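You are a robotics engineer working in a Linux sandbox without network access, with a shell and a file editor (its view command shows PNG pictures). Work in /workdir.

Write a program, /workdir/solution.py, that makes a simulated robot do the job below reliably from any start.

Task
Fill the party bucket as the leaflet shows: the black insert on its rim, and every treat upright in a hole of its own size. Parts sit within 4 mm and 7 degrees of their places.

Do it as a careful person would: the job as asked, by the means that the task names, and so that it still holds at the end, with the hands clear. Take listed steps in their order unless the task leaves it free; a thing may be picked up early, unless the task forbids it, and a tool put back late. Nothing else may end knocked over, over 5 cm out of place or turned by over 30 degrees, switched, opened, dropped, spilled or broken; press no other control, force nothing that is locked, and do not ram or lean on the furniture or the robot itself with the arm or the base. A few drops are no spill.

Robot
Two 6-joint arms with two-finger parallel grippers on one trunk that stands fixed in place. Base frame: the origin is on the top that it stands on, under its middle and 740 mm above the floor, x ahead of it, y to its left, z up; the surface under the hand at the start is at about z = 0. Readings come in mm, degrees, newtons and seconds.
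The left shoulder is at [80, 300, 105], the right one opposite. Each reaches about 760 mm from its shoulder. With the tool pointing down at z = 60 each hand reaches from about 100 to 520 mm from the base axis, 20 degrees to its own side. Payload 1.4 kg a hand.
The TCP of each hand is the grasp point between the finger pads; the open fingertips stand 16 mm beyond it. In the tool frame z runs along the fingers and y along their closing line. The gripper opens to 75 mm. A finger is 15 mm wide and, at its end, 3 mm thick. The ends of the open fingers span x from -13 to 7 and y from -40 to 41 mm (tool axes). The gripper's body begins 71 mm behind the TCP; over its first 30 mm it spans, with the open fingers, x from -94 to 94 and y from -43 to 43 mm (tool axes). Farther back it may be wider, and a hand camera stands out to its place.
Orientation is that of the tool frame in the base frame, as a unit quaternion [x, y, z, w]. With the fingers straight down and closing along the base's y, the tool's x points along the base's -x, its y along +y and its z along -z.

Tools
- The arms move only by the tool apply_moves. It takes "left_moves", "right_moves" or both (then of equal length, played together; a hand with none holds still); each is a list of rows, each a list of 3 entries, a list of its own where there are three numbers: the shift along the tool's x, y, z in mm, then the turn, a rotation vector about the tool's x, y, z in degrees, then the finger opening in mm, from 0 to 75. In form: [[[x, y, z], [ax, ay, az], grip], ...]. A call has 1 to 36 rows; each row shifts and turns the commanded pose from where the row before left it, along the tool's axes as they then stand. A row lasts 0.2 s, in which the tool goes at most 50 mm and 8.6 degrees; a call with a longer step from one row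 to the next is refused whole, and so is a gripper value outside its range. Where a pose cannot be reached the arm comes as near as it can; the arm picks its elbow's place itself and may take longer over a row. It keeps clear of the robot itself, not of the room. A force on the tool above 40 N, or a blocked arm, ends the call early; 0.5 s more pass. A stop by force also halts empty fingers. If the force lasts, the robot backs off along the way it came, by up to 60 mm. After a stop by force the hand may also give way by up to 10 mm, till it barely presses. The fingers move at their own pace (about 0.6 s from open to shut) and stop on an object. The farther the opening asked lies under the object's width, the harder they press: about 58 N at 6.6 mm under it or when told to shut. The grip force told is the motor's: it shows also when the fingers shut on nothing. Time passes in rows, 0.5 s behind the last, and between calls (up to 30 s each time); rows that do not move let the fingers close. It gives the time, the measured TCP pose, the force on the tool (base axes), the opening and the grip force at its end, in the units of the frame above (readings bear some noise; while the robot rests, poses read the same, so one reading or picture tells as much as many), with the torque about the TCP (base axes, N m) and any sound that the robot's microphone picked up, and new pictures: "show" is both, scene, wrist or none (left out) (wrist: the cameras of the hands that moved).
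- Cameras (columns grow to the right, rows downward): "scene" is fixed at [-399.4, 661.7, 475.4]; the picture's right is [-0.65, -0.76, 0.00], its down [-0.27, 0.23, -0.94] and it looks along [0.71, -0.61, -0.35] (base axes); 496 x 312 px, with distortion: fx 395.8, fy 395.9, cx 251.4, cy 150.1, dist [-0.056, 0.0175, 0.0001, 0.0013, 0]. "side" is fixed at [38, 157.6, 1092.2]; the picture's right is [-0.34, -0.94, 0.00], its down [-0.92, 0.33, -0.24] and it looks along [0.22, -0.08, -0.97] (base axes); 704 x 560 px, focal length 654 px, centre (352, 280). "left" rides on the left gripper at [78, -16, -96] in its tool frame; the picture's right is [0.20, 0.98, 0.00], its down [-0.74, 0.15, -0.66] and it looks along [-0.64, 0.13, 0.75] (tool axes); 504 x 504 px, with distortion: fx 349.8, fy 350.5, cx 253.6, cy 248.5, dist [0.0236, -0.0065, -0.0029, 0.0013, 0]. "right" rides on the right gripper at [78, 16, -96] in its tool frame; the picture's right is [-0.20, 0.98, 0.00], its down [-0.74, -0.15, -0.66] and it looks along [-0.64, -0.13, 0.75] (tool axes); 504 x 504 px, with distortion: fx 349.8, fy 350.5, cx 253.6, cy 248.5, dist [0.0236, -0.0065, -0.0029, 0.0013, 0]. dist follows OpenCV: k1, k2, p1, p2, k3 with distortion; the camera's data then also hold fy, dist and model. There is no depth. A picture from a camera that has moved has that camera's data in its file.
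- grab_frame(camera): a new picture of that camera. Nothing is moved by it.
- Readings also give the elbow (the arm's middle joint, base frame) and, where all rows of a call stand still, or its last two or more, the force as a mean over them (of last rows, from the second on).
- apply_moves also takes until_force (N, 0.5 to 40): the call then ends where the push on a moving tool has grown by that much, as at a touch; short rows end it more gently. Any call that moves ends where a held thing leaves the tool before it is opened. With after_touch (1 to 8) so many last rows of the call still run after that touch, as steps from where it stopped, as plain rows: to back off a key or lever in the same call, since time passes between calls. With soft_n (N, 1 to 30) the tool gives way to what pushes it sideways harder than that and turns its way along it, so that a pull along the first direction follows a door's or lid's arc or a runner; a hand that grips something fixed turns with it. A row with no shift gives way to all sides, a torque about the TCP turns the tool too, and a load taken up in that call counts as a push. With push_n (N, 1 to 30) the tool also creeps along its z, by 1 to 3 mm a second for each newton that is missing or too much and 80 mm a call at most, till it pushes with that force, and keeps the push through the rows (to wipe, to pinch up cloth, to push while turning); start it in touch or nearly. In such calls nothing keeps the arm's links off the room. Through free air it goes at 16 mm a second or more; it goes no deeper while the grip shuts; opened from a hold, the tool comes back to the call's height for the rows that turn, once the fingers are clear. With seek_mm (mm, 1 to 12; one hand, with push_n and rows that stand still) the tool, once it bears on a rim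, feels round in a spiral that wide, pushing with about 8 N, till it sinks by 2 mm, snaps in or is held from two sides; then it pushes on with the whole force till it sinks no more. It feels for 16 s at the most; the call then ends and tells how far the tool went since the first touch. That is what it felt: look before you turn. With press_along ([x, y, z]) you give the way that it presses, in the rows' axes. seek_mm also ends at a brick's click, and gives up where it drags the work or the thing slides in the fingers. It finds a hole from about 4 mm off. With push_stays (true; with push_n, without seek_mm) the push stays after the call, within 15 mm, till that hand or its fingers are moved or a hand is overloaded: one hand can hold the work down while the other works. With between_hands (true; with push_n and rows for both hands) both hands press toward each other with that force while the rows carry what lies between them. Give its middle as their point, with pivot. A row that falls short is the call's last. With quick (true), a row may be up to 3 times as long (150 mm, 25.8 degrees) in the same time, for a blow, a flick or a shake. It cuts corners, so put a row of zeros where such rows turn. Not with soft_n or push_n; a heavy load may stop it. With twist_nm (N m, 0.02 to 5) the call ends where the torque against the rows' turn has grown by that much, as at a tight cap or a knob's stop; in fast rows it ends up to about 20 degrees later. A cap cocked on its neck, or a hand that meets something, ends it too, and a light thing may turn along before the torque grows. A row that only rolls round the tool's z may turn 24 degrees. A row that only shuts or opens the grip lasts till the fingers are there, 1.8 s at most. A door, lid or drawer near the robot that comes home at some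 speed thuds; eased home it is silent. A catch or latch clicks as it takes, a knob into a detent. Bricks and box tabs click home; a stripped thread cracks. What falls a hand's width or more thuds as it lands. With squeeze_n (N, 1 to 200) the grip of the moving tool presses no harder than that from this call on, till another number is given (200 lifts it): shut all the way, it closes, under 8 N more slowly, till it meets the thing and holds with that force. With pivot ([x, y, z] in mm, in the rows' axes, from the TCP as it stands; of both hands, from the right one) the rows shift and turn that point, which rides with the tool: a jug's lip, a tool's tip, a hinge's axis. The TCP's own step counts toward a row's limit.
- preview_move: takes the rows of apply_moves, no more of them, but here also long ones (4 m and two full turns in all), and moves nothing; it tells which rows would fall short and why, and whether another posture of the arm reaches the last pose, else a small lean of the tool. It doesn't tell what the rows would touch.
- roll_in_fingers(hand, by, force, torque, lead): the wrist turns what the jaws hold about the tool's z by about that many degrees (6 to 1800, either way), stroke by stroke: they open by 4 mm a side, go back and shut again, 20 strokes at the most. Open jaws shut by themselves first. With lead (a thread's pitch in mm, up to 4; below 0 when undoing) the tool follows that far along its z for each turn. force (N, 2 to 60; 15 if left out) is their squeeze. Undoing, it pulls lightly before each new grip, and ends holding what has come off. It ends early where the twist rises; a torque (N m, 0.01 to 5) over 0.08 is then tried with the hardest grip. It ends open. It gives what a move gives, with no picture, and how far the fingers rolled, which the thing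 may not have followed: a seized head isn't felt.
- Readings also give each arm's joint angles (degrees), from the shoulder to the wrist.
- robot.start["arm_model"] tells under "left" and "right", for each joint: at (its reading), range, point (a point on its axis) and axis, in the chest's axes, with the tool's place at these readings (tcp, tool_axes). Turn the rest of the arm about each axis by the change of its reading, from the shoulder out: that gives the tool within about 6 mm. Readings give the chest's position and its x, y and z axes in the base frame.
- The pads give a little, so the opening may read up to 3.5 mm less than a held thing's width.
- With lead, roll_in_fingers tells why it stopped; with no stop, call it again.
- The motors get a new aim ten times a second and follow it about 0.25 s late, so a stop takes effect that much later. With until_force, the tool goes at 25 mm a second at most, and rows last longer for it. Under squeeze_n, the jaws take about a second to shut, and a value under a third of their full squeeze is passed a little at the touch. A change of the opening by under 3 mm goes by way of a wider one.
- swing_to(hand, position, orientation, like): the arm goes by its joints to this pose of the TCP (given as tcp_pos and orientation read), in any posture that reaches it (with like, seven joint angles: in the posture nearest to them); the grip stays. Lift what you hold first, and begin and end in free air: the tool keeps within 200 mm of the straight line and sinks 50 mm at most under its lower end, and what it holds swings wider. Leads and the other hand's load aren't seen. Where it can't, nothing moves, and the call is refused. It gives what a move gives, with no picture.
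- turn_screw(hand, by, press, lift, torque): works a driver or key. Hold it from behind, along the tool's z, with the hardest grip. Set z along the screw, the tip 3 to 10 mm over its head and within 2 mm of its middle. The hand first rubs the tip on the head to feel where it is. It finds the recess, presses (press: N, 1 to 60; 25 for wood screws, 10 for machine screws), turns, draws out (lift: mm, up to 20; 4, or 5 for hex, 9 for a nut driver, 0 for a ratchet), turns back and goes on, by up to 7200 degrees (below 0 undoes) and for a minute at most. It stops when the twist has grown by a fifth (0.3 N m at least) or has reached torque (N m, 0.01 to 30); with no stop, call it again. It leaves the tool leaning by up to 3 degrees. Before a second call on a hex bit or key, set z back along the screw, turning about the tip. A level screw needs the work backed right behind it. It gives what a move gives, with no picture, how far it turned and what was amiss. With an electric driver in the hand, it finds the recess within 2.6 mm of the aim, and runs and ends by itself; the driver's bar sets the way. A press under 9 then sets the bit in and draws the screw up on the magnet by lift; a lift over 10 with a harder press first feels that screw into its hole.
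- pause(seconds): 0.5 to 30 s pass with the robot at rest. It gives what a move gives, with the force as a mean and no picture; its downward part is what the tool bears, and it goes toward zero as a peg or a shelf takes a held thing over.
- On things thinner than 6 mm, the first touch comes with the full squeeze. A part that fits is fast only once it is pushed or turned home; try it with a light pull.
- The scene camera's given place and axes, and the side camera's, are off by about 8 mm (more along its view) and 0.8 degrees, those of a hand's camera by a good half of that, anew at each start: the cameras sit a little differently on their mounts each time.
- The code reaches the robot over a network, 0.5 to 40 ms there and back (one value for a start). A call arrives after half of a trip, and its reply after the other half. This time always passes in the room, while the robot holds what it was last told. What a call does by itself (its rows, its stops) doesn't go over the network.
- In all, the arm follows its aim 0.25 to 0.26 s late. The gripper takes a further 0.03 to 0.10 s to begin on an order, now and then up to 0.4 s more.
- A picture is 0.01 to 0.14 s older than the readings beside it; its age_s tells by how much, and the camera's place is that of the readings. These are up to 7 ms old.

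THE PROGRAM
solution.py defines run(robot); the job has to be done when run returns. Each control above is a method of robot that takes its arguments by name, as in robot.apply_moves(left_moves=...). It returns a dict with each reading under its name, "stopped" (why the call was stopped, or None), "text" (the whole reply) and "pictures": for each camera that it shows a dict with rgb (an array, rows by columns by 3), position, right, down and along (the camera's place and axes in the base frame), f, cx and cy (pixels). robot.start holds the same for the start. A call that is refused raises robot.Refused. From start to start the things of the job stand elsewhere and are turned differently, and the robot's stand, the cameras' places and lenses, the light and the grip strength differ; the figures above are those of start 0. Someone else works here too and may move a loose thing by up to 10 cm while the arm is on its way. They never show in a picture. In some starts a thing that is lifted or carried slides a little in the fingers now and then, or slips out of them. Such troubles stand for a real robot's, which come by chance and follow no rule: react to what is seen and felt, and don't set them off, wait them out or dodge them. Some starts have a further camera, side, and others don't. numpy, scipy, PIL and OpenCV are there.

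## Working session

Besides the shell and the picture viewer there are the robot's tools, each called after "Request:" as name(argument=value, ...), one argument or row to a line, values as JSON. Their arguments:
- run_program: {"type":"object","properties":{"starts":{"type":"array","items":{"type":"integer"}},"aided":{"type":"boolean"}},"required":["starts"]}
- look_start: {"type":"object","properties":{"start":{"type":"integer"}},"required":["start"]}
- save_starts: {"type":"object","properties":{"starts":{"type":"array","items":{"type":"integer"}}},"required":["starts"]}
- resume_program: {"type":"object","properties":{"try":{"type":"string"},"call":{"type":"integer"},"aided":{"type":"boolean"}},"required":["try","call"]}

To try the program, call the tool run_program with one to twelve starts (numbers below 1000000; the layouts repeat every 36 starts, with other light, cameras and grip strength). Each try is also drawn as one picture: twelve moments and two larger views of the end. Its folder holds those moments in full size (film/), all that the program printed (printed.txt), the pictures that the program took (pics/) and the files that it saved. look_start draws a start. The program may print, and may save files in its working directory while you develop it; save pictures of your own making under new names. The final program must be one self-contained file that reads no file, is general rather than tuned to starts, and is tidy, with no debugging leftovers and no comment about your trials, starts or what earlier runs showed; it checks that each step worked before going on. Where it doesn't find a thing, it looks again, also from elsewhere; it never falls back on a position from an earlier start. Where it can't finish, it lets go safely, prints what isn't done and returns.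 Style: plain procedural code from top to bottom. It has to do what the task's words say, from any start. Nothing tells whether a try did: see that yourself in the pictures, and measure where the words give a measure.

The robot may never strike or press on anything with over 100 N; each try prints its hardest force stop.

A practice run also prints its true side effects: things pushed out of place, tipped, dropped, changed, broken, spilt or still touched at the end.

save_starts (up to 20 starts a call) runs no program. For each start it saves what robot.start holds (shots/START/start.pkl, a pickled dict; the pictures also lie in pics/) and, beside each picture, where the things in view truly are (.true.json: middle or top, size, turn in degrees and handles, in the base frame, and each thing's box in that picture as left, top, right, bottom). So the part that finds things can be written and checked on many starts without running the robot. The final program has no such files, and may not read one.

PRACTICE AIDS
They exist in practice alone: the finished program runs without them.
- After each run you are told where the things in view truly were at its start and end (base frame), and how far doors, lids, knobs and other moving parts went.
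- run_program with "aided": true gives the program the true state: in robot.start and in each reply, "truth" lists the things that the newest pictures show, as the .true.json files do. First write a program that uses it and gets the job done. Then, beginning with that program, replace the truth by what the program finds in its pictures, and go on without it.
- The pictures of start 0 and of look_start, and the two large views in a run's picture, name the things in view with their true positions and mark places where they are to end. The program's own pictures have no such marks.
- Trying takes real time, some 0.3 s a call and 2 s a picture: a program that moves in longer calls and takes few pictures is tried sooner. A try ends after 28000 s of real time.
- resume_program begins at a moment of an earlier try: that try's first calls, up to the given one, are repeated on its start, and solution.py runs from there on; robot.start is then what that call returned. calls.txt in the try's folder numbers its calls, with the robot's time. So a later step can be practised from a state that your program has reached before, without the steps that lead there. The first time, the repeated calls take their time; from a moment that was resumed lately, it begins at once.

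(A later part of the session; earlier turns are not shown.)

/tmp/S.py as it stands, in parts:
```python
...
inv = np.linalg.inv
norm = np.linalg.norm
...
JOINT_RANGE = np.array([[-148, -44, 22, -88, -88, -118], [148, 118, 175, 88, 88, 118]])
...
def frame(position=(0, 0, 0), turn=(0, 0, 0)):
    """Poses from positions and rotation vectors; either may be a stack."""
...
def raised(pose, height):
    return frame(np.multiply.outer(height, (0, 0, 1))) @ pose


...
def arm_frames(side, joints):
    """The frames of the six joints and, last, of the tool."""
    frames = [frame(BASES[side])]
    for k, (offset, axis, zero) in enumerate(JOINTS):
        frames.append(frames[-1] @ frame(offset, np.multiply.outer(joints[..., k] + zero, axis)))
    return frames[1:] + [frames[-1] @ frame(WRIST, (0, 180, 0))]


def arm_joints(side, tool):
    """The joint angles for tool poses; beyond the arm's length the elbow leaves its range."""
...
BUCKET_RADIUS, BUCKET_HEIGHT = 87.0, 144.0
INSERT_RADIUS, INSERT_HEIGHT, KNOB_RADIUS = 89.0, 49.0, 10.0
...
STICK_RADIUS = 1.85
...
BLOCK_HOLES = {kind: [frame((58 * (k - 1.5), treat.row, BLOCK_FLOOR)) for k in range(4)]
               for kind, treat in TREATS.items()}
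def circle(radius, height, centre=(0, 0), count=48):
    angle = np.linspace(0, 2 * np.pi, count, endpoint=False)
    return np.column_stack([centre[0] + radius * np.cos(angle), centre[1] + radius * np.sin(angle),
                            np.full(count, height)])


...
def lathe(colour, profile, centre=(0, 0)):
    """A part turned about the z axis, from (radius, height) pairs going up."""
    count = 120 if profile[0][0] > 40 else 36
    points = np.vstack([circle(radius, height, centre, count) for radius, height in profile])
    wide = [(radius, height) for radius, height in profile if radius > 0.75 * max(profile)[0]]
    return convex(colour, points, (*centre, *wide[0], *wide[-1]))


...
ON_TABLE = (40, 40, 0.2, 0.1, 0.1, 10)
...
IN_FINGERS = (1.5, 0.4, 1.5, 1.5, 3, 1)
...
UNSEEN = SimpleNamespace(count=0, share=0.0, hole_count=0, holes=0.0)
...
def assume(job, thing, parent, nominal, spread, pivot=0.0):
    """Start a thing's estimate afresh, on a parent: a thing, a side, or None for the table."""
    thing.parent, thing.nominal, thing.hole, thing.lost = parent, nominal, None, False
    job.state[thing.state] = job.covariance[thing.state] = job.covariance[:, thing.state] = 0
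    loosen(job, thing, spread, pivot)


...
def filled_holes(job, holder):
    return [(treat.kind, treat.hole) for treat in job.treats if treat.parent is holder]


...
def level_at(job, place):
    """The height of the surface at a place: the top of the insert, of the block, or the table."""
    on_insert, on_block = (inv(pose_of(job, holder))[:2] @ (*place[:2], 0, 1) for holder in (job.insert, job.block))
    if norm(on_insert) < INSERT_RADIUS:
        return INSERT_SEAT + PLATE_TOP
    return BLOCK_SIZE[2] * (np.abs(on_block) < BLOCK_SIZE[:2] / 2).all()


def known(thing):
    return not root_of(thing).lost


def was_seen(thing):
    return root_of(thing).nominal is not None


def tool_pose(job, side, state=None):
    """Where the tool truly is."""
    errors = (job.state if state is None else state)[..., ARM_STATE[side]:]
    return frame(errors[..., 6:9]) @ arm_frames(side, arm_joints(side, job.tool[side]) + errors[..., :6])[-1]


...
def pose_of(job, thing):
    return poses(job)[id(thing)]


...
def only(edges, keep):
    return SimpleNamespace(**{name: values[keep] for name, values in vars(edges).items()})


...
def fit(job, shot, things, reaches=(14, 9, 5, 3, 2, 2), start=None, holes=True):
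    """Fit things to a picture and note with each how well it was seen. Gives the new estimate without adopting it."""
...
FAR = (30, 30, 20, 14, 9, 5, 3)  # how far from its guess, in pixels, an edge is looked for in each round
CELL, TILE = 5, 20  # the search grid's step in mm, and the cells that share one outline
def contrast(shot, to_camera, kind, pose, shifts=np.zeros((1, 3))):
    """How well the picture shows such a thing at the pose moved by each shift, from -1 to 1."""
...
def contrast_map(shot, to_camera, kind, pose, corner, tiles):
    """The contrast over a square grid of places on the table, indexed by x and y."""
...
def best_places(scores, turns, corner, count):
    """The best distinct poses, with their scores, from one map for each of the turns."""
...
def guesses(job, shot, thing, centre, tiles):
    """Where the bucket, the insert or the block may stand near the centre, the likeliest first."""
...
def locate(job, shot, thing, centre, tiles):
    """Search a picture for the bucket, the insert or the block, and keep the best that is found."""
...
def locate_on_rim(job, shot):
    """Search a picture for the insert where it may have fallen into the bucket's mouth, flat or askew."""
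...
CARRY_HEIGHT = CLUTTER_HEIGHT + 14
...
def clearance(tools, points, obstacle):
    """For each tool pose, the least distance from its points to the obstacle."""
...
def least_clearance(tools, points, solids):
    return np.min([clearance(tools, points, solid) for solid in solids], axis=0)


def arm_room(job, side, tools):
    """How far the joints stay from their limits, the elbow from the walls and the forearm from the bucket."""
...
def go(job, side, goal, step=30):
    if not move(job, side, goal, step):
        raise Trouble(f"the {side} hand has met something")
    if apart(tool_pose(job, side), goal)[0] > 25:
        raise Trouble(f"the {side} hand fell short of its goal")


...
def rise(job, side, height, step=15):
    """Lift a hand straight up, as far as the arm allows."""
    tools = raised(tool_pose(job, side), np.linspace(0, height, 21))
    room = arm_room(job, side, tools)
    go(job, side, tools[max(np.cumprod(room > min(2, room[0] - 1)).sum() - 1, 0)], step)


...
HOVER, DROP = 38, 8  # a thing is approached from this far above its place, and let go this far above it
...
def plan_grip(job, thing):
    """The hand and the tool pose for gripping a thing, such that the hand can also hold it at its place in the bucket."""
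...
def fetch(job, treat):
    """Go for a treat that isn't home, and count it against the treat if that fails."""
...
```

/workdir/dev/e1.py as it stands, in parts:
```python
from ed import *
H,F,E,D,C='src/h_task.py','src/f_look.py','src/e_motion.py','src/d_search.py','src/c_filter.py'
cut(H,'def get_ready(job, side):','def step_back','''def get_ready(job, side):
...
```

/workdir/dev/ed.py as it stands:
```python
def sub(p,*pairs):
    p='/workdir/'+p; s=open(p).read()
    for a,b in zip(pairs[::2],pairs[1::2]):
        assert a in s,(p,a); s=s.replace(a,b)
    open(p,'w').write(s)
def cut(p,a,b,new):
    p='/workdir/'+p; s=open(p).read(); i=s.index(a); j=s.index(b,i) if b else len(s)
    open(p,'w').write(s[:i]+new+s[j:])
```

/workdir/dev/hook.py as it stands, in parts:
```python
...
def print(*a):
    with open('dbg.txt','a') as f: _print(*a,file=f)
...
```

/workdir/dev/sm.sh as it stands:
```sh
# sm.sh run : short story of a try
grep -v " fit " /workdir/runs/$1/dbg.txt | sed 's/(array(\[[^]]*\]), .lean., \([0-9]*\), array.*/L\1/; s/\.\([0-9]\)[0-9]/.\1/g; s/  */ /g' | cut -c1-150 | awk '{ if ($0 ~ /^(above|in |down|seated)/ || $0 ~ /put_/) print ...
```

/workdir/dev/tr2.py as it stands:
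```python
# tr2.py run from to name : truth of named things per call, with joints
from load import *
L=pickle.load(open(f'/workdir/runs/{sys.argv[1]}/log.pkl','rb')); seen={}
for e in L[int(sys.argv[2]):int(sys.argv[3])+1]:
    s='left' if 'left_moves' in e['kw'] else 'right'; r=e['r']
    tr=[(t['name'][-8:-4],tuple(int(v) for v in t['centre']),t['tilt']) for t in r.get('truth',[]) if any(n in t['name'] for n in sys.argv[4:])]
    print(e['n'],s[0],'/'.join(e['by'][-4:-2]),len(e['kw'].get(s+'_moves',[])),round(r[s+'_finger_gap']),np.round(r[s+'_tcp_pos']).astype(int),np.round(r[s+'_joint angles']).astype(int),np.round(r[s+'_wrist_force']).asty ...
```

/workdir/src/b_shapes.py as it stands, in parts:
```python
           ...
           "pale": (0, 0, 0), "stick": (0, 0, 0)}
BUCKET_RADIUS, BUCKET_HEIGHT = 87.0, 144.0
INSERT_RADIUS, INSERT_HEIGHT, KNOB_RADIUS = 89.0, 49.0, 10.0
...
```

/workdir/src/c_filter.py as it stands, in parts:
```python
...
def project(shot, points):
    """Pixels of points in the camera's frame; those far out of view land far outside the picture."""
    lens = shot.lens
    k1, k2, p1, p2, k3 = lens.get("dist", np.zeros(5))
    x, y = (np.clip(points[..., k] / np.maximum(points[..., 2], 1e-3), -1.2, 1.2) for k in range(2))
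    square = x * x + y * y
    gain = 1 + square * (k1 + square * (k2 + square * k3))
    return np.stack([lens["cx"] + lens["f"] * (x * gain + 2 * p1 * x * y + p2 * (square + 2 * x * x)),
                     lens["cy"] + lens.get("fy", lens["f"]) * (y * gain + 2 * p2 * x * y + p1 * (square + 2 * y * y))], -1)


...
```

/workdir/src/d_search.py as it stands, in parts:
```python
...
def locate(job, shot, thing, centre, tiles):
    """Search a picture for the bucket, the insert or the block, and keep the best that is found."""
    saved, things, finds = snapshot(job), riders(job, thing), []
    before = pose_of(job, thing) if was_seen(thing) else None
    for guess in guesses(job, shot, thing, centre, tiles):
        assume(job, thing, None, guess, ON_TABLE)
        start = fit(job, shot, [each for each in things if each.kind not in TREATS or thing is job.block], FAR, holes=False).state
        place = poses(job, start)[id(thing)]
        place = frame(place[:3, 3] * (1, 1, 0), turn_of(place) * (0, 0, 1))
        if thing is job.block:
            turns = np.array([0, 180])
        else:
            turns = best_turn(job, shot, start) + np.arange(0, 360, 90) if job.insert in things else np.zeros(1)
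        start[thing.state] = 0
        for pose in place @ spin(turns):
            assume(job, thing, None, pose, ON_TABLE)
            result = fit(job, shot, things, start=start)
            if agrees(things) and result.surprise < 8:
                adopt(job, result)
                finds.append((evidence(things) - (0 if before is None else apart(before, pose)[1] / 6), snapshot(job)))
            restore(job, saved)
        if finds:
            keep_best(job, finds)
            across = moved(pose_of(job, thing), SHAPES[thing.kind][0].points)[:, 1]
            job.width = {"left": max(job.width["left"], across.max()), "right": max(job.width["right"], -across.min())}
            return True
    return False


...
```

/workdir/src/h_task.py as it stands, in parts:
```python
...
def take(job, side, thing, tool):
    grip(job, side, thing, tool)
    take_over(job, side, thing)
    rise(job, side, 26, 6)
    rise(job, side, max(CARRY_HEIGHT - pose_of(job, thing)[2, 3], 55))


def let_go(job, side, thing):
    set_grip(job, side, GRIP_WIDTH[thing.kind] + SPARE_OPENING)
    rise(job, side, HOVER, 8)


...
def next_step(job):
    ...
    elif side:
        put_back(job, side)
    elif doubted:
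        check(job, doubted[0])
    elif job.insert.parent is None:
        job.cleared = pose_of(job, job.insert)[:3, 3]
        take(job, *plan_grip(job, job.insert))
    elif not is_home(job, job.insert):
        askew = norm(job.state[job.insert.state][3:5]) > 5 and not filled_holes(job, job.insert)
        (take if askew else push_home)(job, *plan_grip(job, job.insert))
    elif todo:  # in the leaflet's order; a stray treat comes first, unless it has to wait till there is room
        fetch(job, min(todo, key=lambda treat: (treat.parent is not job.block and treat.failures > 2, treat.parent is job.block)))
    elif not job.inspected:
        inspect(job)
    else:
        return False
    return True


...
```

```bash
cd /workdir/dev; python3 tr2.py 026_start154 20 88 bucket insert | cut -c1-190
```

```text
20 l look/glance 1 27 [256 381  93] [-20 -31   0 136  47  99  20] [ 0 -1 -1] [('y bu', (241, 76, 72), 0), ('t in', (258, 378, 25), 0)]
21 l settle/go 2 27 [256 382  79] [-20 -30   0 139  44  99  19] [0 0 1] []
22 l grip/go 3 27 [258 382  66] [-20 -30   0 142  40  99  19] [ 0 -1  0] []
23 l settle/go 2 27 [257 382  58] [-20 -30   0 144  38  99  19] [-1  0  2] []
24 l take/grip 3 18 [257 382  57] [-20 -30   0 144  38  99  19] [0 1 2] []
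25 l rise/go 5 18 [255 382  80] [-20 -31   0 139  44  99  19] [ 1  0 -1] [('t in', (256, 377, 47), 0)]
26 l rise/go 5 18 [255 382 150] [-20 -30   0 123  60  99  19] [ 0 -1 -2] [('t in', (256, 377, 117), 0)]
27 l look/glance 1 18 [255 382 150] [-20 -30   0 123  60  99  19] [ 1  0 -1] []
28 l travel/go 21 0 [268 170 241] [ 32 -14   0  91  78  91   1] [0 0 0] [('y bu', (238, 62, 72), 0), ('t in', (287, 217, 25), 0)]
29 l rise/go 3 0 [268 171 277] [ 32 -10   0  78  86  91   1] [-1  1 -2] []
30 l travel/go 4 0 [216 218 196] [ 18 -34   0 114  73  80   0] [ 0 -1  2] []
31 l look_round/go_to_view 3 75 [217 218 196] [ 18 -34   0 114  72  80   0] [ 0 -1  0] []
32 l look_round/glance 1 75 [217 218 196] [ 18 -34   0 114  72  80   0] [-1  0  0] []
33 l travel/go 4 75 [185 136 215] [ 38 -26   0 107  73  74   8] [ 1 -1  1] []
34 l look/glance 1 75 [184 136 215] [ 38 -26   0 107  73  74   8] [ 0 -1  0] []
35 l take/grip 3 26 [184 135 215] [ 39 -26   0 107  73  74   8] [0 0 1] []
36 l travel/go 6 26 [266 206 138] [ 26 -27   0 124  55  96  18] [ 0 -1  1] []
37 l look/glance 1 26 [266 206 138] [ 26 -27   0 124  55  96  18] [0 0 1] []
38 l travel/go 2 26 [283 208  94] [ 24 -24   0 132  43  97  17] [ 1 -1  1] []
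39 l look/glance 1 26 [283 208  94] [ 24 -24   0 132  43  97  17] [0 0 0] []
40 l settle/go 3 26 [283 207  77] [ 24 -23   0 136  39  97  17] [0 1 1] []
41 l grip/go 3 26 [284 209  66] [ 24 -22   0 138  37  97  17] [ 0 -1  0] []
42 l settle/go 2 26 [283 208  55] [ 24 -22   0 140  34  96  16] [3 0 0] []
43 l take/grip 3 18 [283 209  54] [ 24 -22   0 140  34  96  16] [1 0 1] [('t in', (287, 218, 25), 0)]
44 l rise/go 5 18 [282 209  77] [ 24 -23   0 136  40  96  16] [ 0 -1 -1] [('t in', (285, 219, 47), 0)]
45 l rise/go 5 18 [282 209 145] [ 24 -23   0 120  56  96  16] [ 1  0 -2] [('y bu', (237, 56, 72), 0), ('t in', (285, 219, 115), 1)]
46 l look/glance 1 18 [282 209 145] [ 24 -23   0 120  56  96  16] [0 1 0] []
47 l travel/go 2 18 [269 240 189] [ 21 -28   0 113  65 100  12] [1 0 0] [('t in', (273, 250, 159), 5)]
48 l travel/go 7 18 [244  87 239] [ 51 -17   0  98  64  98  18] [0 4 2] [('y bu', (164, 15, 97), 31), ('t in', (254, 99, 206), 8)]
49 l travel/go 3 18 [224  43 210] [58 -6  0 92 66 96 17] [ 0  2 -2] [('y bu', (112, -32, 92), 67), ('t in', (233, 58, 178), 2)]
50 r travel/go 14 75 [187 -61 272] [ 34 -18   0 100  69  53  49] [1 0 2] [('y bu', (111, -44, 78), 83)]
51 r look/glance 1 75 [187 -61 272] [ 34 -18   0 100  69  53  49] [0 1 0] []
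52 l rise/go 3 18 [222  43 249] [58 -3  0 80 76 95 17] [ 0  1 -2] [('t in', (231, 57, 218), 2)]
53 r rise/go 3 75 [185 -61 312] [ 34 -14   0  87  78  53  50] [-1  0  0] []
54 r travel/go 5 75 [190 -89 240] [ 27 -18   0 106  69  42  13] [1 0 2] []
55 r look_round/glance 1 75 [190 -89 240] [ 27 -18   0 106  69  42  13] [0 0 0] []
56 r travel/go 5 75 [259 -90 227] [27 -9  0 97 66 52 -8] [-1  0 -1] []
57 r look_round/glance 1 75 [259 -90 227] [27 -9  0 97 66 52 -8] [ 0  0 -1] []
58 r travel/go 7 75 [ 251 -186  194] [ 27 -17   0 103  76  75 -38] [2 2 2] []
59 r look_round/glance 1 75 [ 251 -186  194] [ 27 -17   0 103  76  75 -38] [1 0 1] []
60 r travel/go 22 75 [ 244 -190  230] [ -7 -27   0 114  77  52  58] [ 0  0 -2] []
61 r travel/go 2 75 [ 241 -198  219] [-11 -29   0 119  78  51  64] [ 1 -2  2] []
62 r look_round/glance 1 75 [ 241 -199  220] [-11 -29   0 119  77  51  64] [1 0 1] []
63 r travel/go 6 75 [ 295 -255  238] [ -9 -34   0 113  67  76  86] [-1  0 -2] []
64 r look_round/glance 1 75 [ 295 -254  238] [ -9 -34   0 113  67  76  86] [0 0 0] []
65 r travel/go 5 75 [ 273 -284  243] [ 10 -36   0 108  75 111  90] [ 0  1 -2] []
66 r look_round/glance 1 75 [ 273 -283  243] [ 10 -36   0 108  75 111  90] [ 0  0 -1] []
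67 l rise/go 3 18 [222  43 285] [58  2  0 66 86 95 17] [ 0  1 -2] [('t in', (231, 57, 253), 2)]
68 r rise/go 3 75 [ 272 -282  283] [ 10 -31   0  96  83 111  90] [-1  0 -2] []
69 l rise/go 1 18 [223  43 286] [58  2  0 65 86 95 17] [ 0  1 -1] [('t in', (231, 57, 255), 2)]
70 r rise/go 2 75 [ 272 -283  299] [ 10 -29   0  91  86 111  90] [ 0  1 -2] []
71 l rise/go 1 18 [223  43 289] [58  3  0 63 87 95 17] [-1  2 -2] [('t in', (231, 56, 257), 2)]
72 r rise/go 1 75 [ 272 -282  303] [ 10 -28   0  89  86 111  90] [ 0 -1 -2] []
73 l rise/go 1 18 [224  40 292] [58  3  0 62 87 95 17] [ 1  1 -3] [('t in', (233, 54, 261), 1)]
74 r rise/go 1 75 [ 272 -282  308] [ 10 -28   0  88  87 111  90] [-1  1 -3] []
75 l rise/go 1 18 [225  39 293] [58  3  0 62 87 95 17] [ 0  0 -3] [('t in', (233, 53, 262), 1)]
76 l rise/go 1 18 [224  39 294] [58  3  0 62 87 96 17] [ 1  0 -2] [('t in', (233, 52, 262), 1)]
77 l rise/go 1 18 [225  39 293] [58  3  0 62 87 96 17] [ 0  1 -2] []
78 l rise/go 1 18 [226  39 295] [58  3  0 62 87 95 17] [ 0 -1  0] [('t in', (234, 52, 264), 1)]
79 l rise/go 1 18 [225  39 295] [58  3  0 62 87 96 17] [0 0 0] [('t in', (233, 52, 263), 1)]
80 l rise/go 1 18 [225  39 295] [58  3  0 62 87 96 17] [0 0 0] []
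81 l rise/go 1 18 [225  39 297] [58  3  0 61 87 96 17] [-1  0 -2] [('t in', (234, 52, 265), 1)]
82 r travel/go 16 75 [ 298 -305  379] [ -4 -30   0  83  65  86  -2] [ 0  0 -2] []
83 l travel/go 11 18 [274 216  97] [ 23 -26   0 132  46  96  15] [1 1 0] [('t in', (277, 225, 67), 1)]
84 l put_back/lower 11 18 [282 210  57] [ 24 -23   0 140  34  96  16] [0 0 0] [('t in', (286, 220, 27), 0)]
85 l put_back/let_go 3 26 [282 209  57] [ 24 -23   0 140  34  96  16] [1 0 0] [('t in', (286, 220, 25), 0)]
86 l rise/go 5 26 [282 209  93] [ 24 -25   0 133  43  96  16] [ 0  0 -1] []
87 l travel/go 10 26 [301 265 358] [  8 -30   0  87  64  92   6] [ 0 -1 -3] []
88 l travel/go 2 26 [299 292 390] [  1 -30   0  81  64  90   1] [0 0 0] []
```

```bash
cd /workdir/dev; sh sm.sh 026_start149 | cut -c1-130 | head -50; python3 tr2.py 026_start149 30 130 bucket block | grep "\[(" | cut -c1-190
```

```text
[6] t=9 search
[14] t=38 take left insert L25 | [28] t=55 put_insert left
DROP 31 insert
Trouble: the insert has left the fingers.
[32] t=63 search
[35] t=68 check bucket
[37] t=72 check block
[40] t=79 take left insert L25 | [55] t=100 put_insert left
Trouble: the bucket isn't where it was.
[62] t=116 search
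Trouble: the bucket can't be found.
[76] t=143 search | [78] t=148 put_insert left
Trouble: the bucket isn't where it was.
[85] t=165 search | [87] t=169 put_insert left | above [ 0.6 -0.9 33.4] [ 0.1 0.0 -52.8] | above [ 0.0 0.4 28.7] [ -0.1 -0.0 -52.3
[103] t=195 take left lollipop1 L40 | [116] t=214 put_treat left insert 3 67.5 | above [-0.1 -0.4 25.6 ] | in [ 1.4 0.2 13.6 ] | d
[138] t=254 take left lollipop2 L35 | [150] t=272 put_treat left insert 2 142.5 | above [-0.4 0.0 25.4] | in [-0.0 0.3 13.1] | dow
[169] t=300 take right lollipop0 L45
Trouble: the block isn't where it was.
[174] t=310 search
[177] t=316 check block
[179] t=320 take right lollipop0 L35
Trouble: a lollipop isn't where it was.
[186] t=332 check bucket
[191] t=341 search_treat lollipop
[201] t=368 take right lollipop3 L30 | [213] t=390 put_treat right insert 0 82.5 | above [-0.2 0.1 26.6] | in [-0.8 0.6 12.2] | do
[235] t=429 take left lollipop2 L35 | [250] t=453 put_treat left insert 1 217.5 | above [-0.5 -0.2 25.5] | in [-0.6 -0.1 12.5] | d
[270] t=481 take left sweet tube1 L30 | [288] t=503 put_treat left insert 3 112.5 | above [ 0.2 0.1 24.8] | in [-0.0 0.5 12.1] | d
[306] t=531 take left sweet tube0 L30 | [319] t=551 put_treat left insert 0 0.0
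Trouble: no free way for the right hand. | [322] t=585 put_treat left insert 0 0.0 | above [-0.2 0.6 25.0] | in [-0.3 -0.1 13.0] |
[341] t=620 take left sweet tube2 L35 | [356] t=641 put_treat left insert 2 180.0 | above [-0.2 -0.2 24.5] | in [-0.7 0.2 13.9] | 
[377] t=670 take left sweet tube3 L50 | [391] t=690 put_treat left insert 1 240.0 | above [ 0.3 -0.1 26.5] | in [-1.0 -0.2 11.2] |
Trouble: no way to bring each bubble tube into the insert.
[412] t=721 check bucket
Trouble: no way to bring each bubble tube into the insert.
[417] t=732 check bucket
Trouble: no way to bring each bubble tube into the insert.
[420] t=737 check bucket
Trouble: no way to bring each bubble tube into the insert.
[423] t=743 check bucket
Trouble: no way to bring each bubble tube into the insert.
[426] t=748 check bucket
Trouble: no way to bring each bubble tube into the insert.
[429] t=752 check bucket
Trouble: no way to bring each bubble tube into the insert.
[432] t=757 check bucket
[434] t=761 check block
Trouble: no way to bring each bubble tube into the insert.
[438] t=772 check bucket
[441] t=780 check block
30 l travel/go 5 19 [317 274 203] [  6 -13   0  98  71  90   1] [2 1 1] [('y bu', (271, 119, 72), 0)]
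31 l travel/go 15 0 [272 125 210] [39 -8  0 93 72 89 -1] [ 0  1 -1] [('y bu', (264, 98, 72), 0), ('at b', (180, -125, 13), 0)]
55 l rise/go 5 19 [310 258 136] [  9 -15   0 116  57  90   1] [ 0  0 -1] [('y bu', (262, 95, 72), 0)]
57 l travel/go 3 19 [327 258 201] [ 12 -14   0 102  65  96   4] [1 1 1] [('y bu', (281, 116, 89), 17)]
58 l travel/go 6 19 [273 113 210] [ 45  -5   0  90  74 100  18] [1 4 0] [('y bu', (203, -7, 96), 27), ('at b', (169, -176, 13), 0)]
59 r travel/go 16 75 [234 -73 225] [ 38 -13   0  98  66  55 -34] [0 0 1] [('y bu', (203, -6, 95), 27), ('at b', (169, -175, 13), 0)]
61 l rise/go 3 19 [268 110 247] [44 -2  0 78 83 98 18] [ 0  1 -2] [('y bu', (203, 9, 98), 33), ('at b', (170, -172, 13), 0)]
65 r travel/go 11 75 [ 210 -105  290] [ 18 -19   0  98  79  48  53] [0 2 0] [('y bu', (203, 8, 98), 34)]
75 l rise/go 1 19 [268 109 257] [44 -1  0 74 85 98 19] [-1  1 -4] [('y bu', (232, 72, 76), 4)]
76 r rise/go 2 75 [ 267 -295  228] [  9 -27   0 103  85 113  97] [-1 -1 -3] [('y bu', (233, 72, 72), 0)]
98 l put_insert/lower 5 19 [238  82 164] [ 50  -9   0 104  62  91   5] [ 1 -2  4] [('y bu', (234, 73, 72), 0)]
```

```bash
cd /workdir/dev; sh sm.sh 026_start157 | cut -c1-130 | head -22; awk '/DROP/{f=1} f' ../runs/026_start149/dbg.txt | sed -n 1,75p | cut -c1-130
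```

```text
[6] t=9 search
[14] t=38 take left insert L25 | [26] t=54 put_insert left
DROP 29 insert
Trouble: the insert has left the fingers.
[30] t=68 search
[45] t=124 check insert
[47] t=131 take left insert L25 | [58] t=146 put_insert left
Trouble: the bucket isn't where it was.
[66] t=170 search | [68] t=173 put_insert left | above [-0.1 -0.1 32.9] [-0.1 0.0 14.8] | above [-0.2 0.1 27.4] [ 0.0 0.0 15.4] | 
[86] t=201 check block
Trouble: the block has been moved.
[90] t=212 check bucket
[94] t=220 check block
[97] t=227 take right lollipop1 L40 | [109] t=245 put_treat right insert 1 285.0 | above [ 0.2 0.4 26.4] | in [ 0.1 0.0 12.8] | do
[130] t=272 take right lollipop3 L35 | [143] t=292 put_treat right insert 2 180.0 | above [ 0.0 0.0 25.4 ] | in [ 0.4 -0.4 11.2] |
[167] t=323 take right lollipop0 L40 | [181] t=343 put_treat right insert 0 352.5 | above [ 0.1 0.1 24.9] | in [0.3 1.0 7.1] | dow
[205] t=386 take right lollipop2 L35 | [218] t=408 put_treat right insert 3 52.5 | above [ 0.2 0.1 25.2 ] | in [ 4.8 7.4 23.0]
Trouble: the lollipop didn't enter its hole. | [235] t=440 put_treat right insert 3 60.0 | above [ 0. 0.4 26.5] | in [ 0.3 0.5 12.
[254] t=469 check block
[258] t=480 take right sweet tube2 L30 | [270] t=499 put_treat right insert 3 120.0 | above [-0.3 -0.1 25.5] | in [-0.6 0.1 12.3] 
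[290] t=549 take right sweet tube3 L30 | [302] t=567 put_treat right insert 2 225.0 | above [-0.3 -0.1 25.3] | in [-0.0 -0.9 11.1]
DROP 31 insert
Trouble: the insert has left the fingers.
[32] t=63 search
  [35] l fit buc185:0.22 blo22:0.14 s=1.6
  [35] l fit buc158:0.97 s=3.0
  [35] l fit  s=1.4
  [35] l fit ins177:0.97/1.00 s=1.6
  [35] l fit ins174:0.98/1.00 s=1.6
  [35] l fit ins174:0.98/1.00 s=1.6
  [35] l fit ins175:0.98/1.00 s=1.6
[35] t=68 check bucket
  [37] l fit buc168:0.97 ins155:1.00/1.00 blo14:0.50 s=1.4
  [37] l fit buc168:0.97 ins155:1.00/1.00 s=1.2
  [37] l fit blo14:0.50 s=0.9
  [37] l fit blo14:0.50 s=0.5
[37] t=72 check block
  [40] r fit buc14:0.21 blo166:0.40 lol49:0.08 lol52:0.08 lol52:0.27 swe35:0.03 swe71:0.04 swe73:0.05 swe70:0.27 bub59:0.10 bub64:
  [40] r fit  s=0.0
  [40] r fit blo149:0.98 s=3.1
[40] t=79 take left insert (array([312.58, 261.74,  46.81]), 'lean', 25, array([ -9., -15., 136.,  33.,   0.,   1.]))
  [45] l fit buc86:0.95 ins379:0.96/0.97 s=1.1
  [47] l fit buc56:0.91 ins413:1.00/0.95 s=1.1
  [47] l fit ins413:1.00/0.95 s=1.1
  [47] l fit buc56:0.91 s=0.4
  [47] l fit buc57:0.95 s=0.3
[55] t=100 put_insert left
  [56] l fit buc19:0.00 ins447:0.77/0.97 s=0.4
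  [56] l fit ins447:0.77/0.97 s=0.4
  [60] r fit buc146:0.02 ins118:0.62 lol18:0.17 s=2.0
  [60] r fit ins116:0.62 s=1.9
  [60] r fit buc140:0.02 s=0.1
  [60] r fit buc140:0.02 s=0.1
Trouble: the bucket isn't where it was.
[62] t=116 search
  [64] r fit ins182:0.92 blo22:0.00 lol47:0.04 s=0.4
  [64] r fit ins182:0.92 s=0.4
  [64] r fit blo25:0.04 lol46:0.02 lol9:0.33 s=3.4
  [64] r fit blo22:0.00 lol47:0.06 s=0.1
  [66] r fit ins216:0.87/0.93 blo68:0.03 lol31:0.00 lol20:0.15 lol24:0.12 lol27:0.11 swe41:0.00 swe39:0.05 swe20:0.00 bub33:0.00 b
  [66] r fit ins216:0.87/0.92 s=0.9
  [66] r fit blo71:0.11 lol31:0.00 lol23:0.43 swe41:0.00 swe40:0.28 bub34:0.00 bub17:0.06 s=5.4
  [66] r fit blo63:0.03 lol31:0.00 lol19:0.00 lol25:0.08 lol25:0.08 swe41:0.00 swe39:0.10 swe20:0.00 bub34:0.00 bub17:0.00 s=0.8
  [68] r fit blo59:0.10 lol35:0.06 lol30:0.10 lol31:0.19 swe34:0.06 swe22:0.05 s=1.7
  [68] r fit  s=0.0
  [68] r fit blo58:0.24 swe28:0.46 s=6.6
  [70] r fit blo134:0.44 lol37:0.00 lol33:0.27 swe52:0.00 swe24:0.00 bub30:0.00 s=4.7
  [70] r fit  s=0.0
  [70] r fit blo132:0.45 lol37:0.00 lol32:0.28 swe52:0.00 swe24:0.00 bub29:0.00 s=4.7
  [70] r fit blo139:0.18 lol36:0.00 lol33:0.06 lol38:0.34 lol40:0.42 swe48:0.00 swe24:0.00 swe50:0.38 bub32:0.00 bub40:0.33 bub42:
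  [72] r fit blo20:0.70 s=2.0
  [74] r fit  s=0.0
Trouble: the bucket can't be found.
[76] t=143 search
  [78] r fit ins255:0.91/0.97 blo53:0.21 lol31:0.00 swe40:0.00 bub28:0.00 s=3.3
  [78] r fit ins255:0.91/0.98 s=0.3
  [78] r fit blo53:0.25 lol31:0.00 swe40:0.00 bub26:0.00 s=3.4
  [78] r fit blo52:0.00 lol31:0.00 lol30:0.17 lol32:0.22 swe39:0.00 swe32:0.03 bub31:0.00 s=0.9
  [78] r fit buc120:0.94 s=0.7
[78] t=148 put_insert left
  [79] l fit ins475:0.99/0.98 s=1.7
  [83] r fit buc36:0.75 ins272:0.98/0.99 blo95:0.39 lol22:0.00 swe8:0.00 bub35:0.03 s=3.6
  [83] r fit ins271:0.98/0.99 s=1.3
  [83] r fit buc37:0.76 s=0.4
  [83] r fit buc41:0.73 s=0.3
  [83] r fit blo95:0.39 lol22:0.00 swe8:0.00 bub35:0.03 s=3.4
  [83] r fit blo91:0.07 lol22:0.00 lol17:0.06 bub35:0.00 bub34:0.03 bub27:0.07 s=1.2
Trouble: the bucket isn't where it was.
[85] t=165 search
  [87] r fit ins290:0.93/0.91 blo51:0.27 lol40:0.00 swe50:0.00 s=2.3
  [87] r fit ins291:0.93/0.91 s=0.4
  [87] r fit blo51:0.27 lol40:0.07 swe51:0.00 s=2.5
  [87] r fit blo52:0.02 lol40:0.03 lol39:0.05 lol13:0.08 swe51:0.00 swe50:0.04 s=0.5
  [87] r fit buc146:0.95 s=0.9
[87] t=169 put_insert left
  [88] l fit ins470:0.89/0.97 s=0.5
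```

```bash
cd /workdir/dev; cat > e2.py <<'E'
from ed import *
import re
H='src/h_task.py'
sub(H,'''    rise(job, side, 26, 6)
    rise(job, side, max(CARRY_HEIGHT - pose_of(job, thing)[2, 3], 55))
''','''    rise(job, side, 26, 6)
    place = pose_of(job, thing)[:3, 3]
    away = (place - pose_of(job, job.bucket)[:3, 3]) * (1, 1, 0)
    too_near = BUCKET_RADIUS + INSERT_RADIUS + 22 - norm(away)
    if thing is job.insert and place[2] < BUCKET_HEIGHT / 2 and too_near > 0:  # it would catch under the rim
        go(job, side, frame(too_near * away / norm(away)) @ tool_pose(job, side), 6)
    rise(job, side, max(CARRY_HEIGHT - place[2], 55))
''','''        askew = norm(job.state[job.insert.state][3:5]) > 5 and not filled_holes(job, job.insert)
        (take if askew else push_home)(job, *plan_grip(job, job.insert))
''','''        reseat = push_home if filled_holes(job, job.insert) else take
        reseat(job, *plan_grip(job, job.insert))
''')
s=open('/workdir/'+H).read()
s=re.sub(r" *print\('(above|in|down|seated)'.*\n","",s); open('/workdir/'+H,'w').write(s)
E
python3 e2.py; cd ..; cat src/*.py > /tmp/all.py; wc /tmp/all.py; python3 -m pyflakes /tmp/all.py; awk 'length>120{print FILENAME":"FNR": "length}' src/*.py | wc -l; awk 'length>120{print FILENAME":"FNR":"$0}' src/*.py; python3 - <<'E'
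import ast,re
s=open('/tmp/all.py').read(); t=ast.parse(s)
names=[n.name for n in t.body if isinstance(n,(ast.FunctionDef,ast.ClassDef))]+[x.id for n in t.body if isinstance(n,ast.Assign) for tg in n.targets for x in ast.walk(tg) if isinstance(x,ast.Name)]
print([n for n in names if len(re.findall(r'\b'+n+r'\b',s))<2])
E
```

```text
 1719 10862 85206 /tmp/all.py
41
src/b_shapes.py:6:COLOURS = {"dark": (-0.33, -0.33, -0.33), "red": (1.2, -1.2, 0), "orange": (0.8, -0.3, -0.5), "yellow": (0.4, 0.4, -0.8),
src/b_shapes.py:63:    "bucket": [lathe("trim", [(86, 140.4), (BUCKET_RADIUS, 142), (86, BUCKET_HEIGHT)]), lathe("red", [(71.9, 29), (84, 141)]),
src/b_shapes.py:70:             + [lathe(None, [(20, 0), (20, BLOCK_SIZE[2])], place[:2, 3]) for kind in TREATS for place in BLOCK_HOLES[kind]],
src/b_shapes.py:71:    "lollipop": [lathe("stick", [(STICK_RADIUS, 0.5), (STICK_RADIUS, 76)]), lathe("pale", [(1.6, 0), (STICK_RADIUS, 0.5)]),
src/c_filter.py:21:ROUGHNESS = {"bucket": 7, "block": 2, "lollipop": 3, "sweet tube": 2, "bubble tube": 2}  # how loosely a shape follows its thing
src/c_filter.py:33:                          setbacks=0, put_back_at=None, cleared=None, inspected=False, tried=Counter(), random=np.random.default_rng(0))
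src/c_filter.py:42:        job.things.append(SimpleNamespace(state=slice(at, at + 6), kind=kind, parent=None, nominal=None, hole=None, lost=True,
src/c_filter.py:73:    """Allow for the errors of the arms having been misjudged, and for things having moved on the table or in the fingers."""
src/c_filter.py:183:    shot = SimpleNamespace(side=side, lens=picture, rgb=rgb, logs=np.log(rgb + 12), hidden=np.zeros(rgb.shape[:2], np.uint8))
src/c_filter.py:209:                     lens["cy"] + lens.get("fy", lens["f"]) * (y * gain + 2 * p2 * x * y + p1 * (square + 2 * y * y))], -1)
src/c_filter.py:283:    return only(SimpleNamespace(points=points, lifted=lifted, ways=ways, colours=colours, is_hole=is_hole, is_stick=is_stick), shown)
src/c_filter.py:345:    fall = np.where(edges.colours.any(1)[:, None], (change * edges.colours[:, None]).sum(-1), 0.7 * norm(change, axis=-1))
src/d_search.py:26:    return np.block([[contrast(shot, to_camera, kind, frame((corner[0] + x, corner[1] + y, 0)) @ pose, shifts).reshape(TILE, TILE)
src/d_search.py:75:        scores.append(score + sum(contrast(shot, to_camera, treat.kind, turned @ treat.nominal)[0] for treat in treats) / 4)
src/d_search.py:113:        start = fit(job, shot, [each for each in things if each.kind not in TREATS or thing is job.block], FAR, holes=False).state
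src/d_search.py:172:        scores = [contrast_map(shot, to_camera, treat.kind, pose @ frame((0, 0, -kind.middle)), corner, tiles) for pose in poses_here]
src/d_search.py:173:        places += [(score, pose) for score, pose in best_places(scores, poses_here, corner, 6) if level_at(job, pose[:, 3]) == level]
src/d_search.py:218:    scores = sum(contrast(shot, inv(camera), thing.kind, expected[id(thing)], (back @ drawn[id(thing)] - expected[id(thing)])[:, :3, 3])
src/e_motion.py:31:    solids += [(frame((0, y, 0)), (2000, 0, 200, -1000, 2000, 0)) for y in (job.width["left"] + 200, -job.width["right"] - 200)]
src/e_motion.py:49:            rings = [circle(radius, z, count=6 + int(radius / 3)) for z in np.linspace(low, high, 2 + int((high - low) / 20))]
src/e_motion.py:89:    """Joint angles near the line from start to end, mostly above it. The wrist makes up for the shoulder and the elbow."""
src/e_motion.py:91:    steps = job.random.normal((0, -3, -8, -3, 0, 0), (8, 10, 14, 9, 6, 6), (count, 6)) * job.random.uniform(0.2, spread, (count, 1))
src/e_motion.py:241:    """Take a hand to where its camera best sees the point from about this distance. Empty fingers open, to hide less."""
src/e_motion.py:250:            + norm(joints - arm_joints(side, job.tool[side]), axis=1) / 200 + variety * job.random.uniform(0, 1, len(far)))
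src/e_motion.py:253:    best = np.flatnonzero((aside < 0.4) & (tools[:, 0, 3] > 120) & (tools[:, 0, 3] < 400) & (tools[:, 2, 3] > CARRY_HEIGHT))
src/f_look.py:4:SURVEY = [(side, x, y * np.sign(base[1])) for x, y in [(290, 130), (290, 370), (290, -100), (190, 150), (220, 450), (390, 250)]
src/f_look.py:119:            if thing.lost and not locate(job, shot, thing, spot, 5) and thing is job.insert and was_seen(thing) and known(job.bucket):
src/g_plan.py:21:    """The tool poses round a place, by hold and azimuth, and their costs: among the fixed solids, then by each movable one."""
src/g_plan.py:23:    room = np.minimum(arm_room(job, side, tools), arm_room(job, side, raised(tools, max(HOVER - DROP + 5, CARRY_HEIGHT - place[2, 3]))))
src/g_plan.py:27:    gaps[:, fine] = [least_clearance(tools[fine], points, near)] + [clearance(tools[fine], points, solid) for solid in movable]
src/g_plan.py:30:    cost = (np.interp(gaps, (-1, 2, 9), (4.4, 1.4, 0)) + np.interp(room, (2, 5, 14), (2, 0.45, 0)) + np.abs(lean - 25) / 60
src/g_plan.py:41:    """The hand and the tool pose for gripping a thing, such that the hand can also hold it at its place in the bucket."""
src/g_plan.py:73:    filled = {places.index((each.parent, each.hole)): each for each in job.treats if each.kind == kind and each.hole is not None}
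src/g_plan.py:94:            queue.append((costs.min(), next(order), start | {k}, (side, treat, tools.reshape(-1, 4, 4)[costs.argmin()])))
src/g_plan.py:119:    """For a treat that can't be stood up as it lies: the hand, and its poses for taking it and for laying it down better."""
src/g_plan.py:125:    lying = frame((0, 0, GRIP_WIDTH[kind] / 2 + 1), (0, 90 - TREATS[kind].slope, 0)) @ frame((0, 0, -TREATS[kind].middle))
src/g_plan.py:137:                options.append((costs[k] + afterwards, side, tools[fine][k, picks[0, fine][k].argmin()], put_tools[k, puts[0, k].argmin()]))
src/h_task.py:6:    shifts = [far * back / norm(back) + (0, 0, up) for up, far in itertools.product((45, 60, 30, 80), (65, 40, 15, -10))]
src/h_task.py:7:    tools = arm_frames(side, np.clip(arm_joints(side, frame(shifts) @ hover), JOINT_RANGE[0] + 8, JOINT_RANGE[1] - 8))[-1]
src/h_task.py:91:    assume(job, thing, side, pose @ inv(pivot), IN_FINGERS if thing is not job.insert else (1.5, 1.5, 1.5, 2, 2, 2), GRIP_HEIGHT[thing.kind])
src/h_task.py:231:        fetch(job, min(todo, key=lambda treat: (treat.parent is not job.block and treat.failures > 2, treat.parent is job.block)))
[]
python3.13: No module named pyflakes
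```

```bash
cd /workdir/dev; cp -r ../src /tmp/src_before; cat > e3.py <<'E'
from ed import *
A,B,C,D,E,F,G,H=[f'src/{n}.py' for n in 'a_head b_shapes c_filter d_search e_motion f_look g_plan h_task'.split()]
cut(B,'COLOURS = ','BUCKET_RADIUS, BUCKET_HEIGHT =','''COLOURS = {"dark": (-0.33, -0.33, -0.33), "red": (1.2, -1.2, 0), "orange": (0.8, -0.3, -0.5),
           "yellow": (0.4, 0.4, -0.8), "purple": (0.3, -1, 0.7), "green": (-0.6, 1.2, -0.6),
           "trim": (-0.5, 0.5, 0.5), "pale": (0, 0, 0), "stick": (0, 0, 0)}
''')
sub(B,'''BUCKET_HEIGHT)]), lathe("red", [(71.9, 29), (84, 141)]),
''','''BUCKET_HEIGHT)]),
               lathe("red", [(71.9, 29), (84, 141)]),
''','''place[:2, 3]) for kind in TREATS for place in BLOCK_HOLES[kind]],''','''place[:2, 3])
                for kind in TREATS for place in BLOCK_HOLES[kind]],''',
'''(STICK_RADIUS, 76)]), lathe("pale"''','''(STICK_RADIUS, 76)]),
                 lathe("pale"''')
sub(C,'''ROUGHNESS = {"bucket": 7, "block": 2, "lollipop": 3, "sweet tube": 2, "bubble tube": 2}  # how loosely a shape follows its thing


UNSEEN''','''# How loosely the shape of a thing follows its true outline.
ROUGHNESS = {"bucket": 7, "block": 2, "lollipop": 3, "sweet tube": 2, "bubble tube": 2}
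UNSEEN''',
'''inspected=False, tried=Counter(), random=''','''inspected=False, tried=Counter(),
                          random=''',
'''hole=None, lost=True,
                                          doubted=False''','''hole=None,
                                          lost=True, doubted=False''',
'''"""Allow for the errors of the arms having been misjudged, and for things having moved on the table or in the fingers."""''',
'''"""Allow for the arms' errors having been misjudged, and for things having moved, also in the fingers."""''',
'''logs=np.log(rgb + 12), hidden=''','''logs=np.log(rgb + 12),
                           hidden=''',
'''    return np.stack([lens["cx"] + lens["f"] * (x * gain + 2 * p1 * x * y + p2 * (square + 2 * x * x)),
                     lens["cy"] + lens.get("fy", lens["f"]) * (y * gain + 2 * p2 * x * y + p1 * (square + 2 * y * y))], -1)''',
'''    across = x * gain + 2 * p1 * x * y + p2 * (square + 2 * x * x)
    down = y * gain + 2 * p2 * x * y + p1 * (square + 2 * y * y)
    return np.stack([lens["cx"] + lens["f"] * across, lens["cy"] + lens.get("fy", lens["f"]) * down], -1)''',
'''    return only(SimpleNamespace(points=points, lifted=lifted, ways=ways, colours=colours, is_hole=is_hole, is_stick=is_stick), shown)''',
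'''    edges = SimpleNamespace(points=points, lifted=lifted, ways=ways, colours=colours, is_hole=is_hole, is_stick=is_stick)
    return only(edges, shown)''',
'''    fall = np.where(edges.colours.any(1)[:, None], (change * edges.colours[:, None]).sum(-1), 0.7 * norm(change, axis=-1))''',
'''    coloured = edges.colours.any(1)[:, None]
    fall = np.where(coloured, (change * edges.colours[:, None]).sum(-1), 0.7 * norm(change, axis=-1))''',
'''SLID = ''','''BY_KNOB = (1.5, 1.5, 1.5, 2, 2, 2)
SLID = ''')
sub(C,'''    edges = SimpleNamespace(points=points, lifted=lifted, ways=ways, colours=colours, is_hole=is_hole, is_stick=is_stick)
''','''    edges = SimpleNamespace(points=points, lifted=lifted, ways=ways, colours=colours,
                            is_hole=is_hole, is_stick=is_stick)
''')
sub(D,'''    return np.block([[contrast(shot, to_camera, kind, frame((corner[0] + x, corner[1] + y, 0)) @ pose, shifts).reshape(TILE, TILE)
                      for y in middles] for x in middles])''','''    return np.block([[contrast(shot, to_camera, kind, frame((x, y, 0)) @ pose, shifts).reshape(TILE, TILE)
                      for y in corner[1] + middles] for x in corner[0] + middles])''',
'''        scores.append(score + sum(contrast(shot, to_camera, treat.kind, turned @ treat.nominal)[0] for treat in treats) / 4)''',
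'''        by_treats = sum(contrast(shot, to_camera, treat.kind, turned @ treat.nominal)[0] for treat in treats)
        scores.append(score + by_treats / 4)''',
'''    for guess in guesses(job, shot, thing, centre, tiles):
        assume(job, thing, None, guess, ON_TABLE)
        start = fit(job, shot, [each for each in things if each.kind not in TREATS or thing is job.block], FAR, holes=False).state''',
'''    placed_by_guess = [each for each in things if each.kind not in TREATS or thing is job.block]
    for guess in guesses(job, shot, thing, centre, tiles):
        assume(job, thing, None, guess, ON_TABLE)
        start = fit(job, shot, placed_by_guess, FAR, holes=False).state''',
'''        scores = [contrast_map(shot, to_camera, treat.kind, pose @ frame((0, 0, -kind.middle)), corner, tiles) for pose in poses_here]
        places += [(score, pose) for score, pose in best_places(scores, poses_here, corner, 6) if level_at(job, pose[:, 3]) == level]''',
'''        scores = [contrast_map(shot, to_camera, treat.kind, pose @ frame((0, 0, -kind.middle)), corner, tiles)
                  for pose in poses_here]
        places += [(score, pose) for score, pose in best_places(scores, poses_here, corner, 6)
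                   if level_at(job, pose[:, 3]) == level]''',
'''    scores = sum(contrast(shot, inv(camera), thing.kind, expected[id(thing)], (back @ drawn[id(thing)] - expected[id(thing)])[:, :3, 3])
                 for thing in things)''','''    scores = sum(contrast(shot, inv(camera), thing.kind, expected[id(thing)],
                          (back @ drawn[id(thing)] - expected[id(thing)])[:, :3, 3]) for thing in things)''')
sub(E,'''    solids += [(frame((0, y, 0)), (2000, 0, 200, -1000, 2000, 0)) for y in (job.width["left"] + 200, -job.width["right"] - 200)]''',
'''    walls = (job.width["left"] + 200, -job.width["right"] - 200)
    solids += [(frame((0, y, 0)), (2000, 0, 200, -1000, 2000, 0)) for y in walls]''',
'''            rings = [circle(radius, z, count=6 + int(radius / 3)) for z in np.linspace(low, high, 2 + int((high - low) / 20))]''',
'''            heights = np.linspace(low, high, 2 + int((high - low) / 20))
            rings = [circle(radius, z, count=6 + int(radius / 3)) for z in heights]''',
'''mostly above it. The wrist makes up for the shoulder and the elbow."""''','''mostly above it. The wrist makes up for shoulder and elbow."""''',
'''(count, 6)) * job.random.uniform(0.2, spread, (count, 1))''','''(count, 6))
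    steps *= job.random.uniform(0.2, spread, (count, 1))''',
'''Take a hand to where its camera best sees the point from about this distance. Empty fingers open, to hide less.''','''Take a hand to where its camera best sees the point from about this distance, and open it if it is empty.''',
''' / 200 + variety * job.random.uniform(0, 1, len(far)))''',''' / 200
            + variety * job.random.uniform(0, 1, len(far)))''',
'''    best = np.flatnonzero((aside < 0.4) & (tools[:, 0, 3] > 120) & (tools[:, 0, 3] < 400) & (tools[:, 2, 3] > CARRY_HEIGHT))''',
'''    ahead, _, up = tools[:, :3, 3].T
    best = np.flatnonzero((aside < 0.4) & (ahead > 120) & (ahead < 400) & (up > CARRY_HEIGHT))''')
sub(F,'''SURVEY = [(side, x, y * np.sign(base[1])) for x, y in [''','''SURVEY = [(side, x, y * np.sign(base[1]))
          for x, y in [''',
'''            if thing.lost and not locate(job, shot, thing, spot, 5) and thing is job.insert and was_seen(thing) and known(job.bucket):
                locate_on_rim(job, shot)
''','''            if thing.lost:
                locate(job, shot, thing, spot, 5)
        if job.insert.lost and was_seen(job.insert) and known(job.bucket):
            locate_on_rim(job, shot)
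''')
sub(G,'''"""The tool poses round a place, by hold and azimuth, and their costs: among the fixed solids, then by each movable one."""''',
'''"""Tool poses round a place, by hold and azimuth, and their costs: among the fixed solids, then by each movable."""''',
'''    room = np.minimum(arm_room(job, side, tools), arm_room(job, side, raised(tools, max(HOVER - DROP + 5, CARRY_HEIGHT - place[2, 3]))))''',
'''    lifted = raised(tools, max(HOVER - DROP + 5, CARRY_HEIGHT - place[2, 3]))
    room = np.minimum(arm_room(job, side, tools), arm_room(job, side, lifted))''',
'''    gaps[:, fine] = [least_clearance(tools[fine], points, near)] + [clearance(tools[fine], points, solid) for solid in movable]''',
'''    gaps[:, fine] = [least_clearance(tools[fine], points, solids) for solids in [near] + [[each] for each in movable]]''',
''' + np.abs(lean - 25) / 60
            + np.maximum''','''
            + np.abs(lean - 25) / 60 + np.maximum''',
'''such that the hand can also hold it at its place in the bucket."""''','''such that the hand can also hold it where it belongs."""''',
'''each for each in job.treats if each.kind == kind and each.hole is not None}''','''each
              for each in job.treats if each.kind == kind and each.hole is not None}''',
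'''            queue.append((costs.min(), next(order), start | {k}, (side, treat, tools.reshape(-1, 4, 4)[costs.argmin()])))''',
'''            step = side, treat, tools.reshape(-1, 4, 4)[costs.argmin()]
            queue.append((costs.min(), next(order), start | {k}, step))''',
'''"""For a treat that can't be stood up as it lies: the hand, and its poses for taking it and for laying it down better."""''',
'''"""For a treat that can't be stood up as it lies: the hand, and its poses to take it and to lay it down better."""''',
'''(0, 90 - TREATS[kind].slope, 0)) @ frame((0, 0, -TREATS[kind].middle))''','''(0, 90 - TREATS[kind].slope, 0))
    lying = lying @ frame((0, 0, -TREATS[kind].middle))''',
'''                options.append((costs[k] + afterwards, side, tools[fine][k, picks[0, fine][k].argmin()], put_tools[k, puts[0, k].argmin()]))''',
'''                pick, put = tools[fine][k, picks[0, fine][k].argmin()], put_tools[k, puts[0, k].argmin()]
                options.append((costs[k] + afterwards, side, pick, put))''')
sub(H,'''    shifts = [far * back / norm(back) + (0, 0, up) for up, far in itertools.product((45, 60, 30, 80), (65, 40, 15, -10))]
    tools = arm_frames(side, np.clip(arm_joints(side, frame(shifts) @ hover), JOINT_RANGE[0] + 8, JOINT_RANGE[1] - 8))[-1]''',
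'''    shifts = [far * back / norm(back) + (0, 0, up) for up in (45, 60, 30, 80) for far in (65, 40, 15, -10)]
    joints = np.clip(arm_joints(side, frame(shifts) @ hover), JOINT_RANGE[0] + 8, JOINT_RANGE[1] - 8)
    tools = arm_frames(side, joints)[-1]''',
'''IN_FINGERS if thing is not job.insert else (1.5, 1.5, 1.5, 2, 2, 2), GRIP''','''BY_KNOB if thing is job.insert else IN_FINGERS, GRIP''',
'''        fetch(job, min(todo, key=lambda treat: (treat.parent is not job.block and treat.failures > 2, treat.parent is job.block)))''',
'''        fetch(job, min(todo, key=lambda treat: 1 if treat.parent is job.block else 2 * (treat.failures > 2)))''')
E
python3 e3.py; cd ..; awk 'length>120{print FILENAME":"FNR":"$0}' src/*.py; cat src/*.py > /tmp/all.py; python3 - <<'E'
import re
s=open('/tmp/all.py').read()
print([s[:m.start()].count('\n') for m in re.finditer(r'\n\n\n\n',s)], repr(s[-60:]))
for m in re.finditer(r'(\n*)# -{20,}.*(\n*)',s): print(len(m.group(1)),len(m.group(2)),end='; ')
E
cat build.sh; sed -n '/^if __name__/,$p' dev/kin.py
```

```text
[] 'nsert is on the rim and every treat stands in its hole.")\n\n\n'
3 2; 3 2; 3 2; 3 2; 3 2; 1 2; 3 2; 3 2; 1 2; 3 2; 3 2; cd /workdir; cat src/*.py dev/hook.py > solution.py; python3 -c "import ast;ast.parse(open('solution.py').read())"; mkdir -p old; cp solution.py old/$(date +%d_%H%M%S).py
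if __name__=='__main__':
  for n in (map(int,sys.argv[1:]) if sys.argv[1:] else lay):
    if n not in lay: continue
    f=Fake(); f.lay=lay[n]; out.clear(); t=time.time()
    try: S.run(f)
    except Exception as e: out.append('CRASH '+traceback.format_exc()[-400:])
    p=np.array(f.path); print(n,sum(t.parent is f.job.insert for t in f.job.treats),f'calls {f.calls} rows {f.rows} stops {p[:,0].max():.0f} slow {p[:,1].max():.1f} cpu {time.time()-t:.0f}',' '.join(out),flush=True)
```

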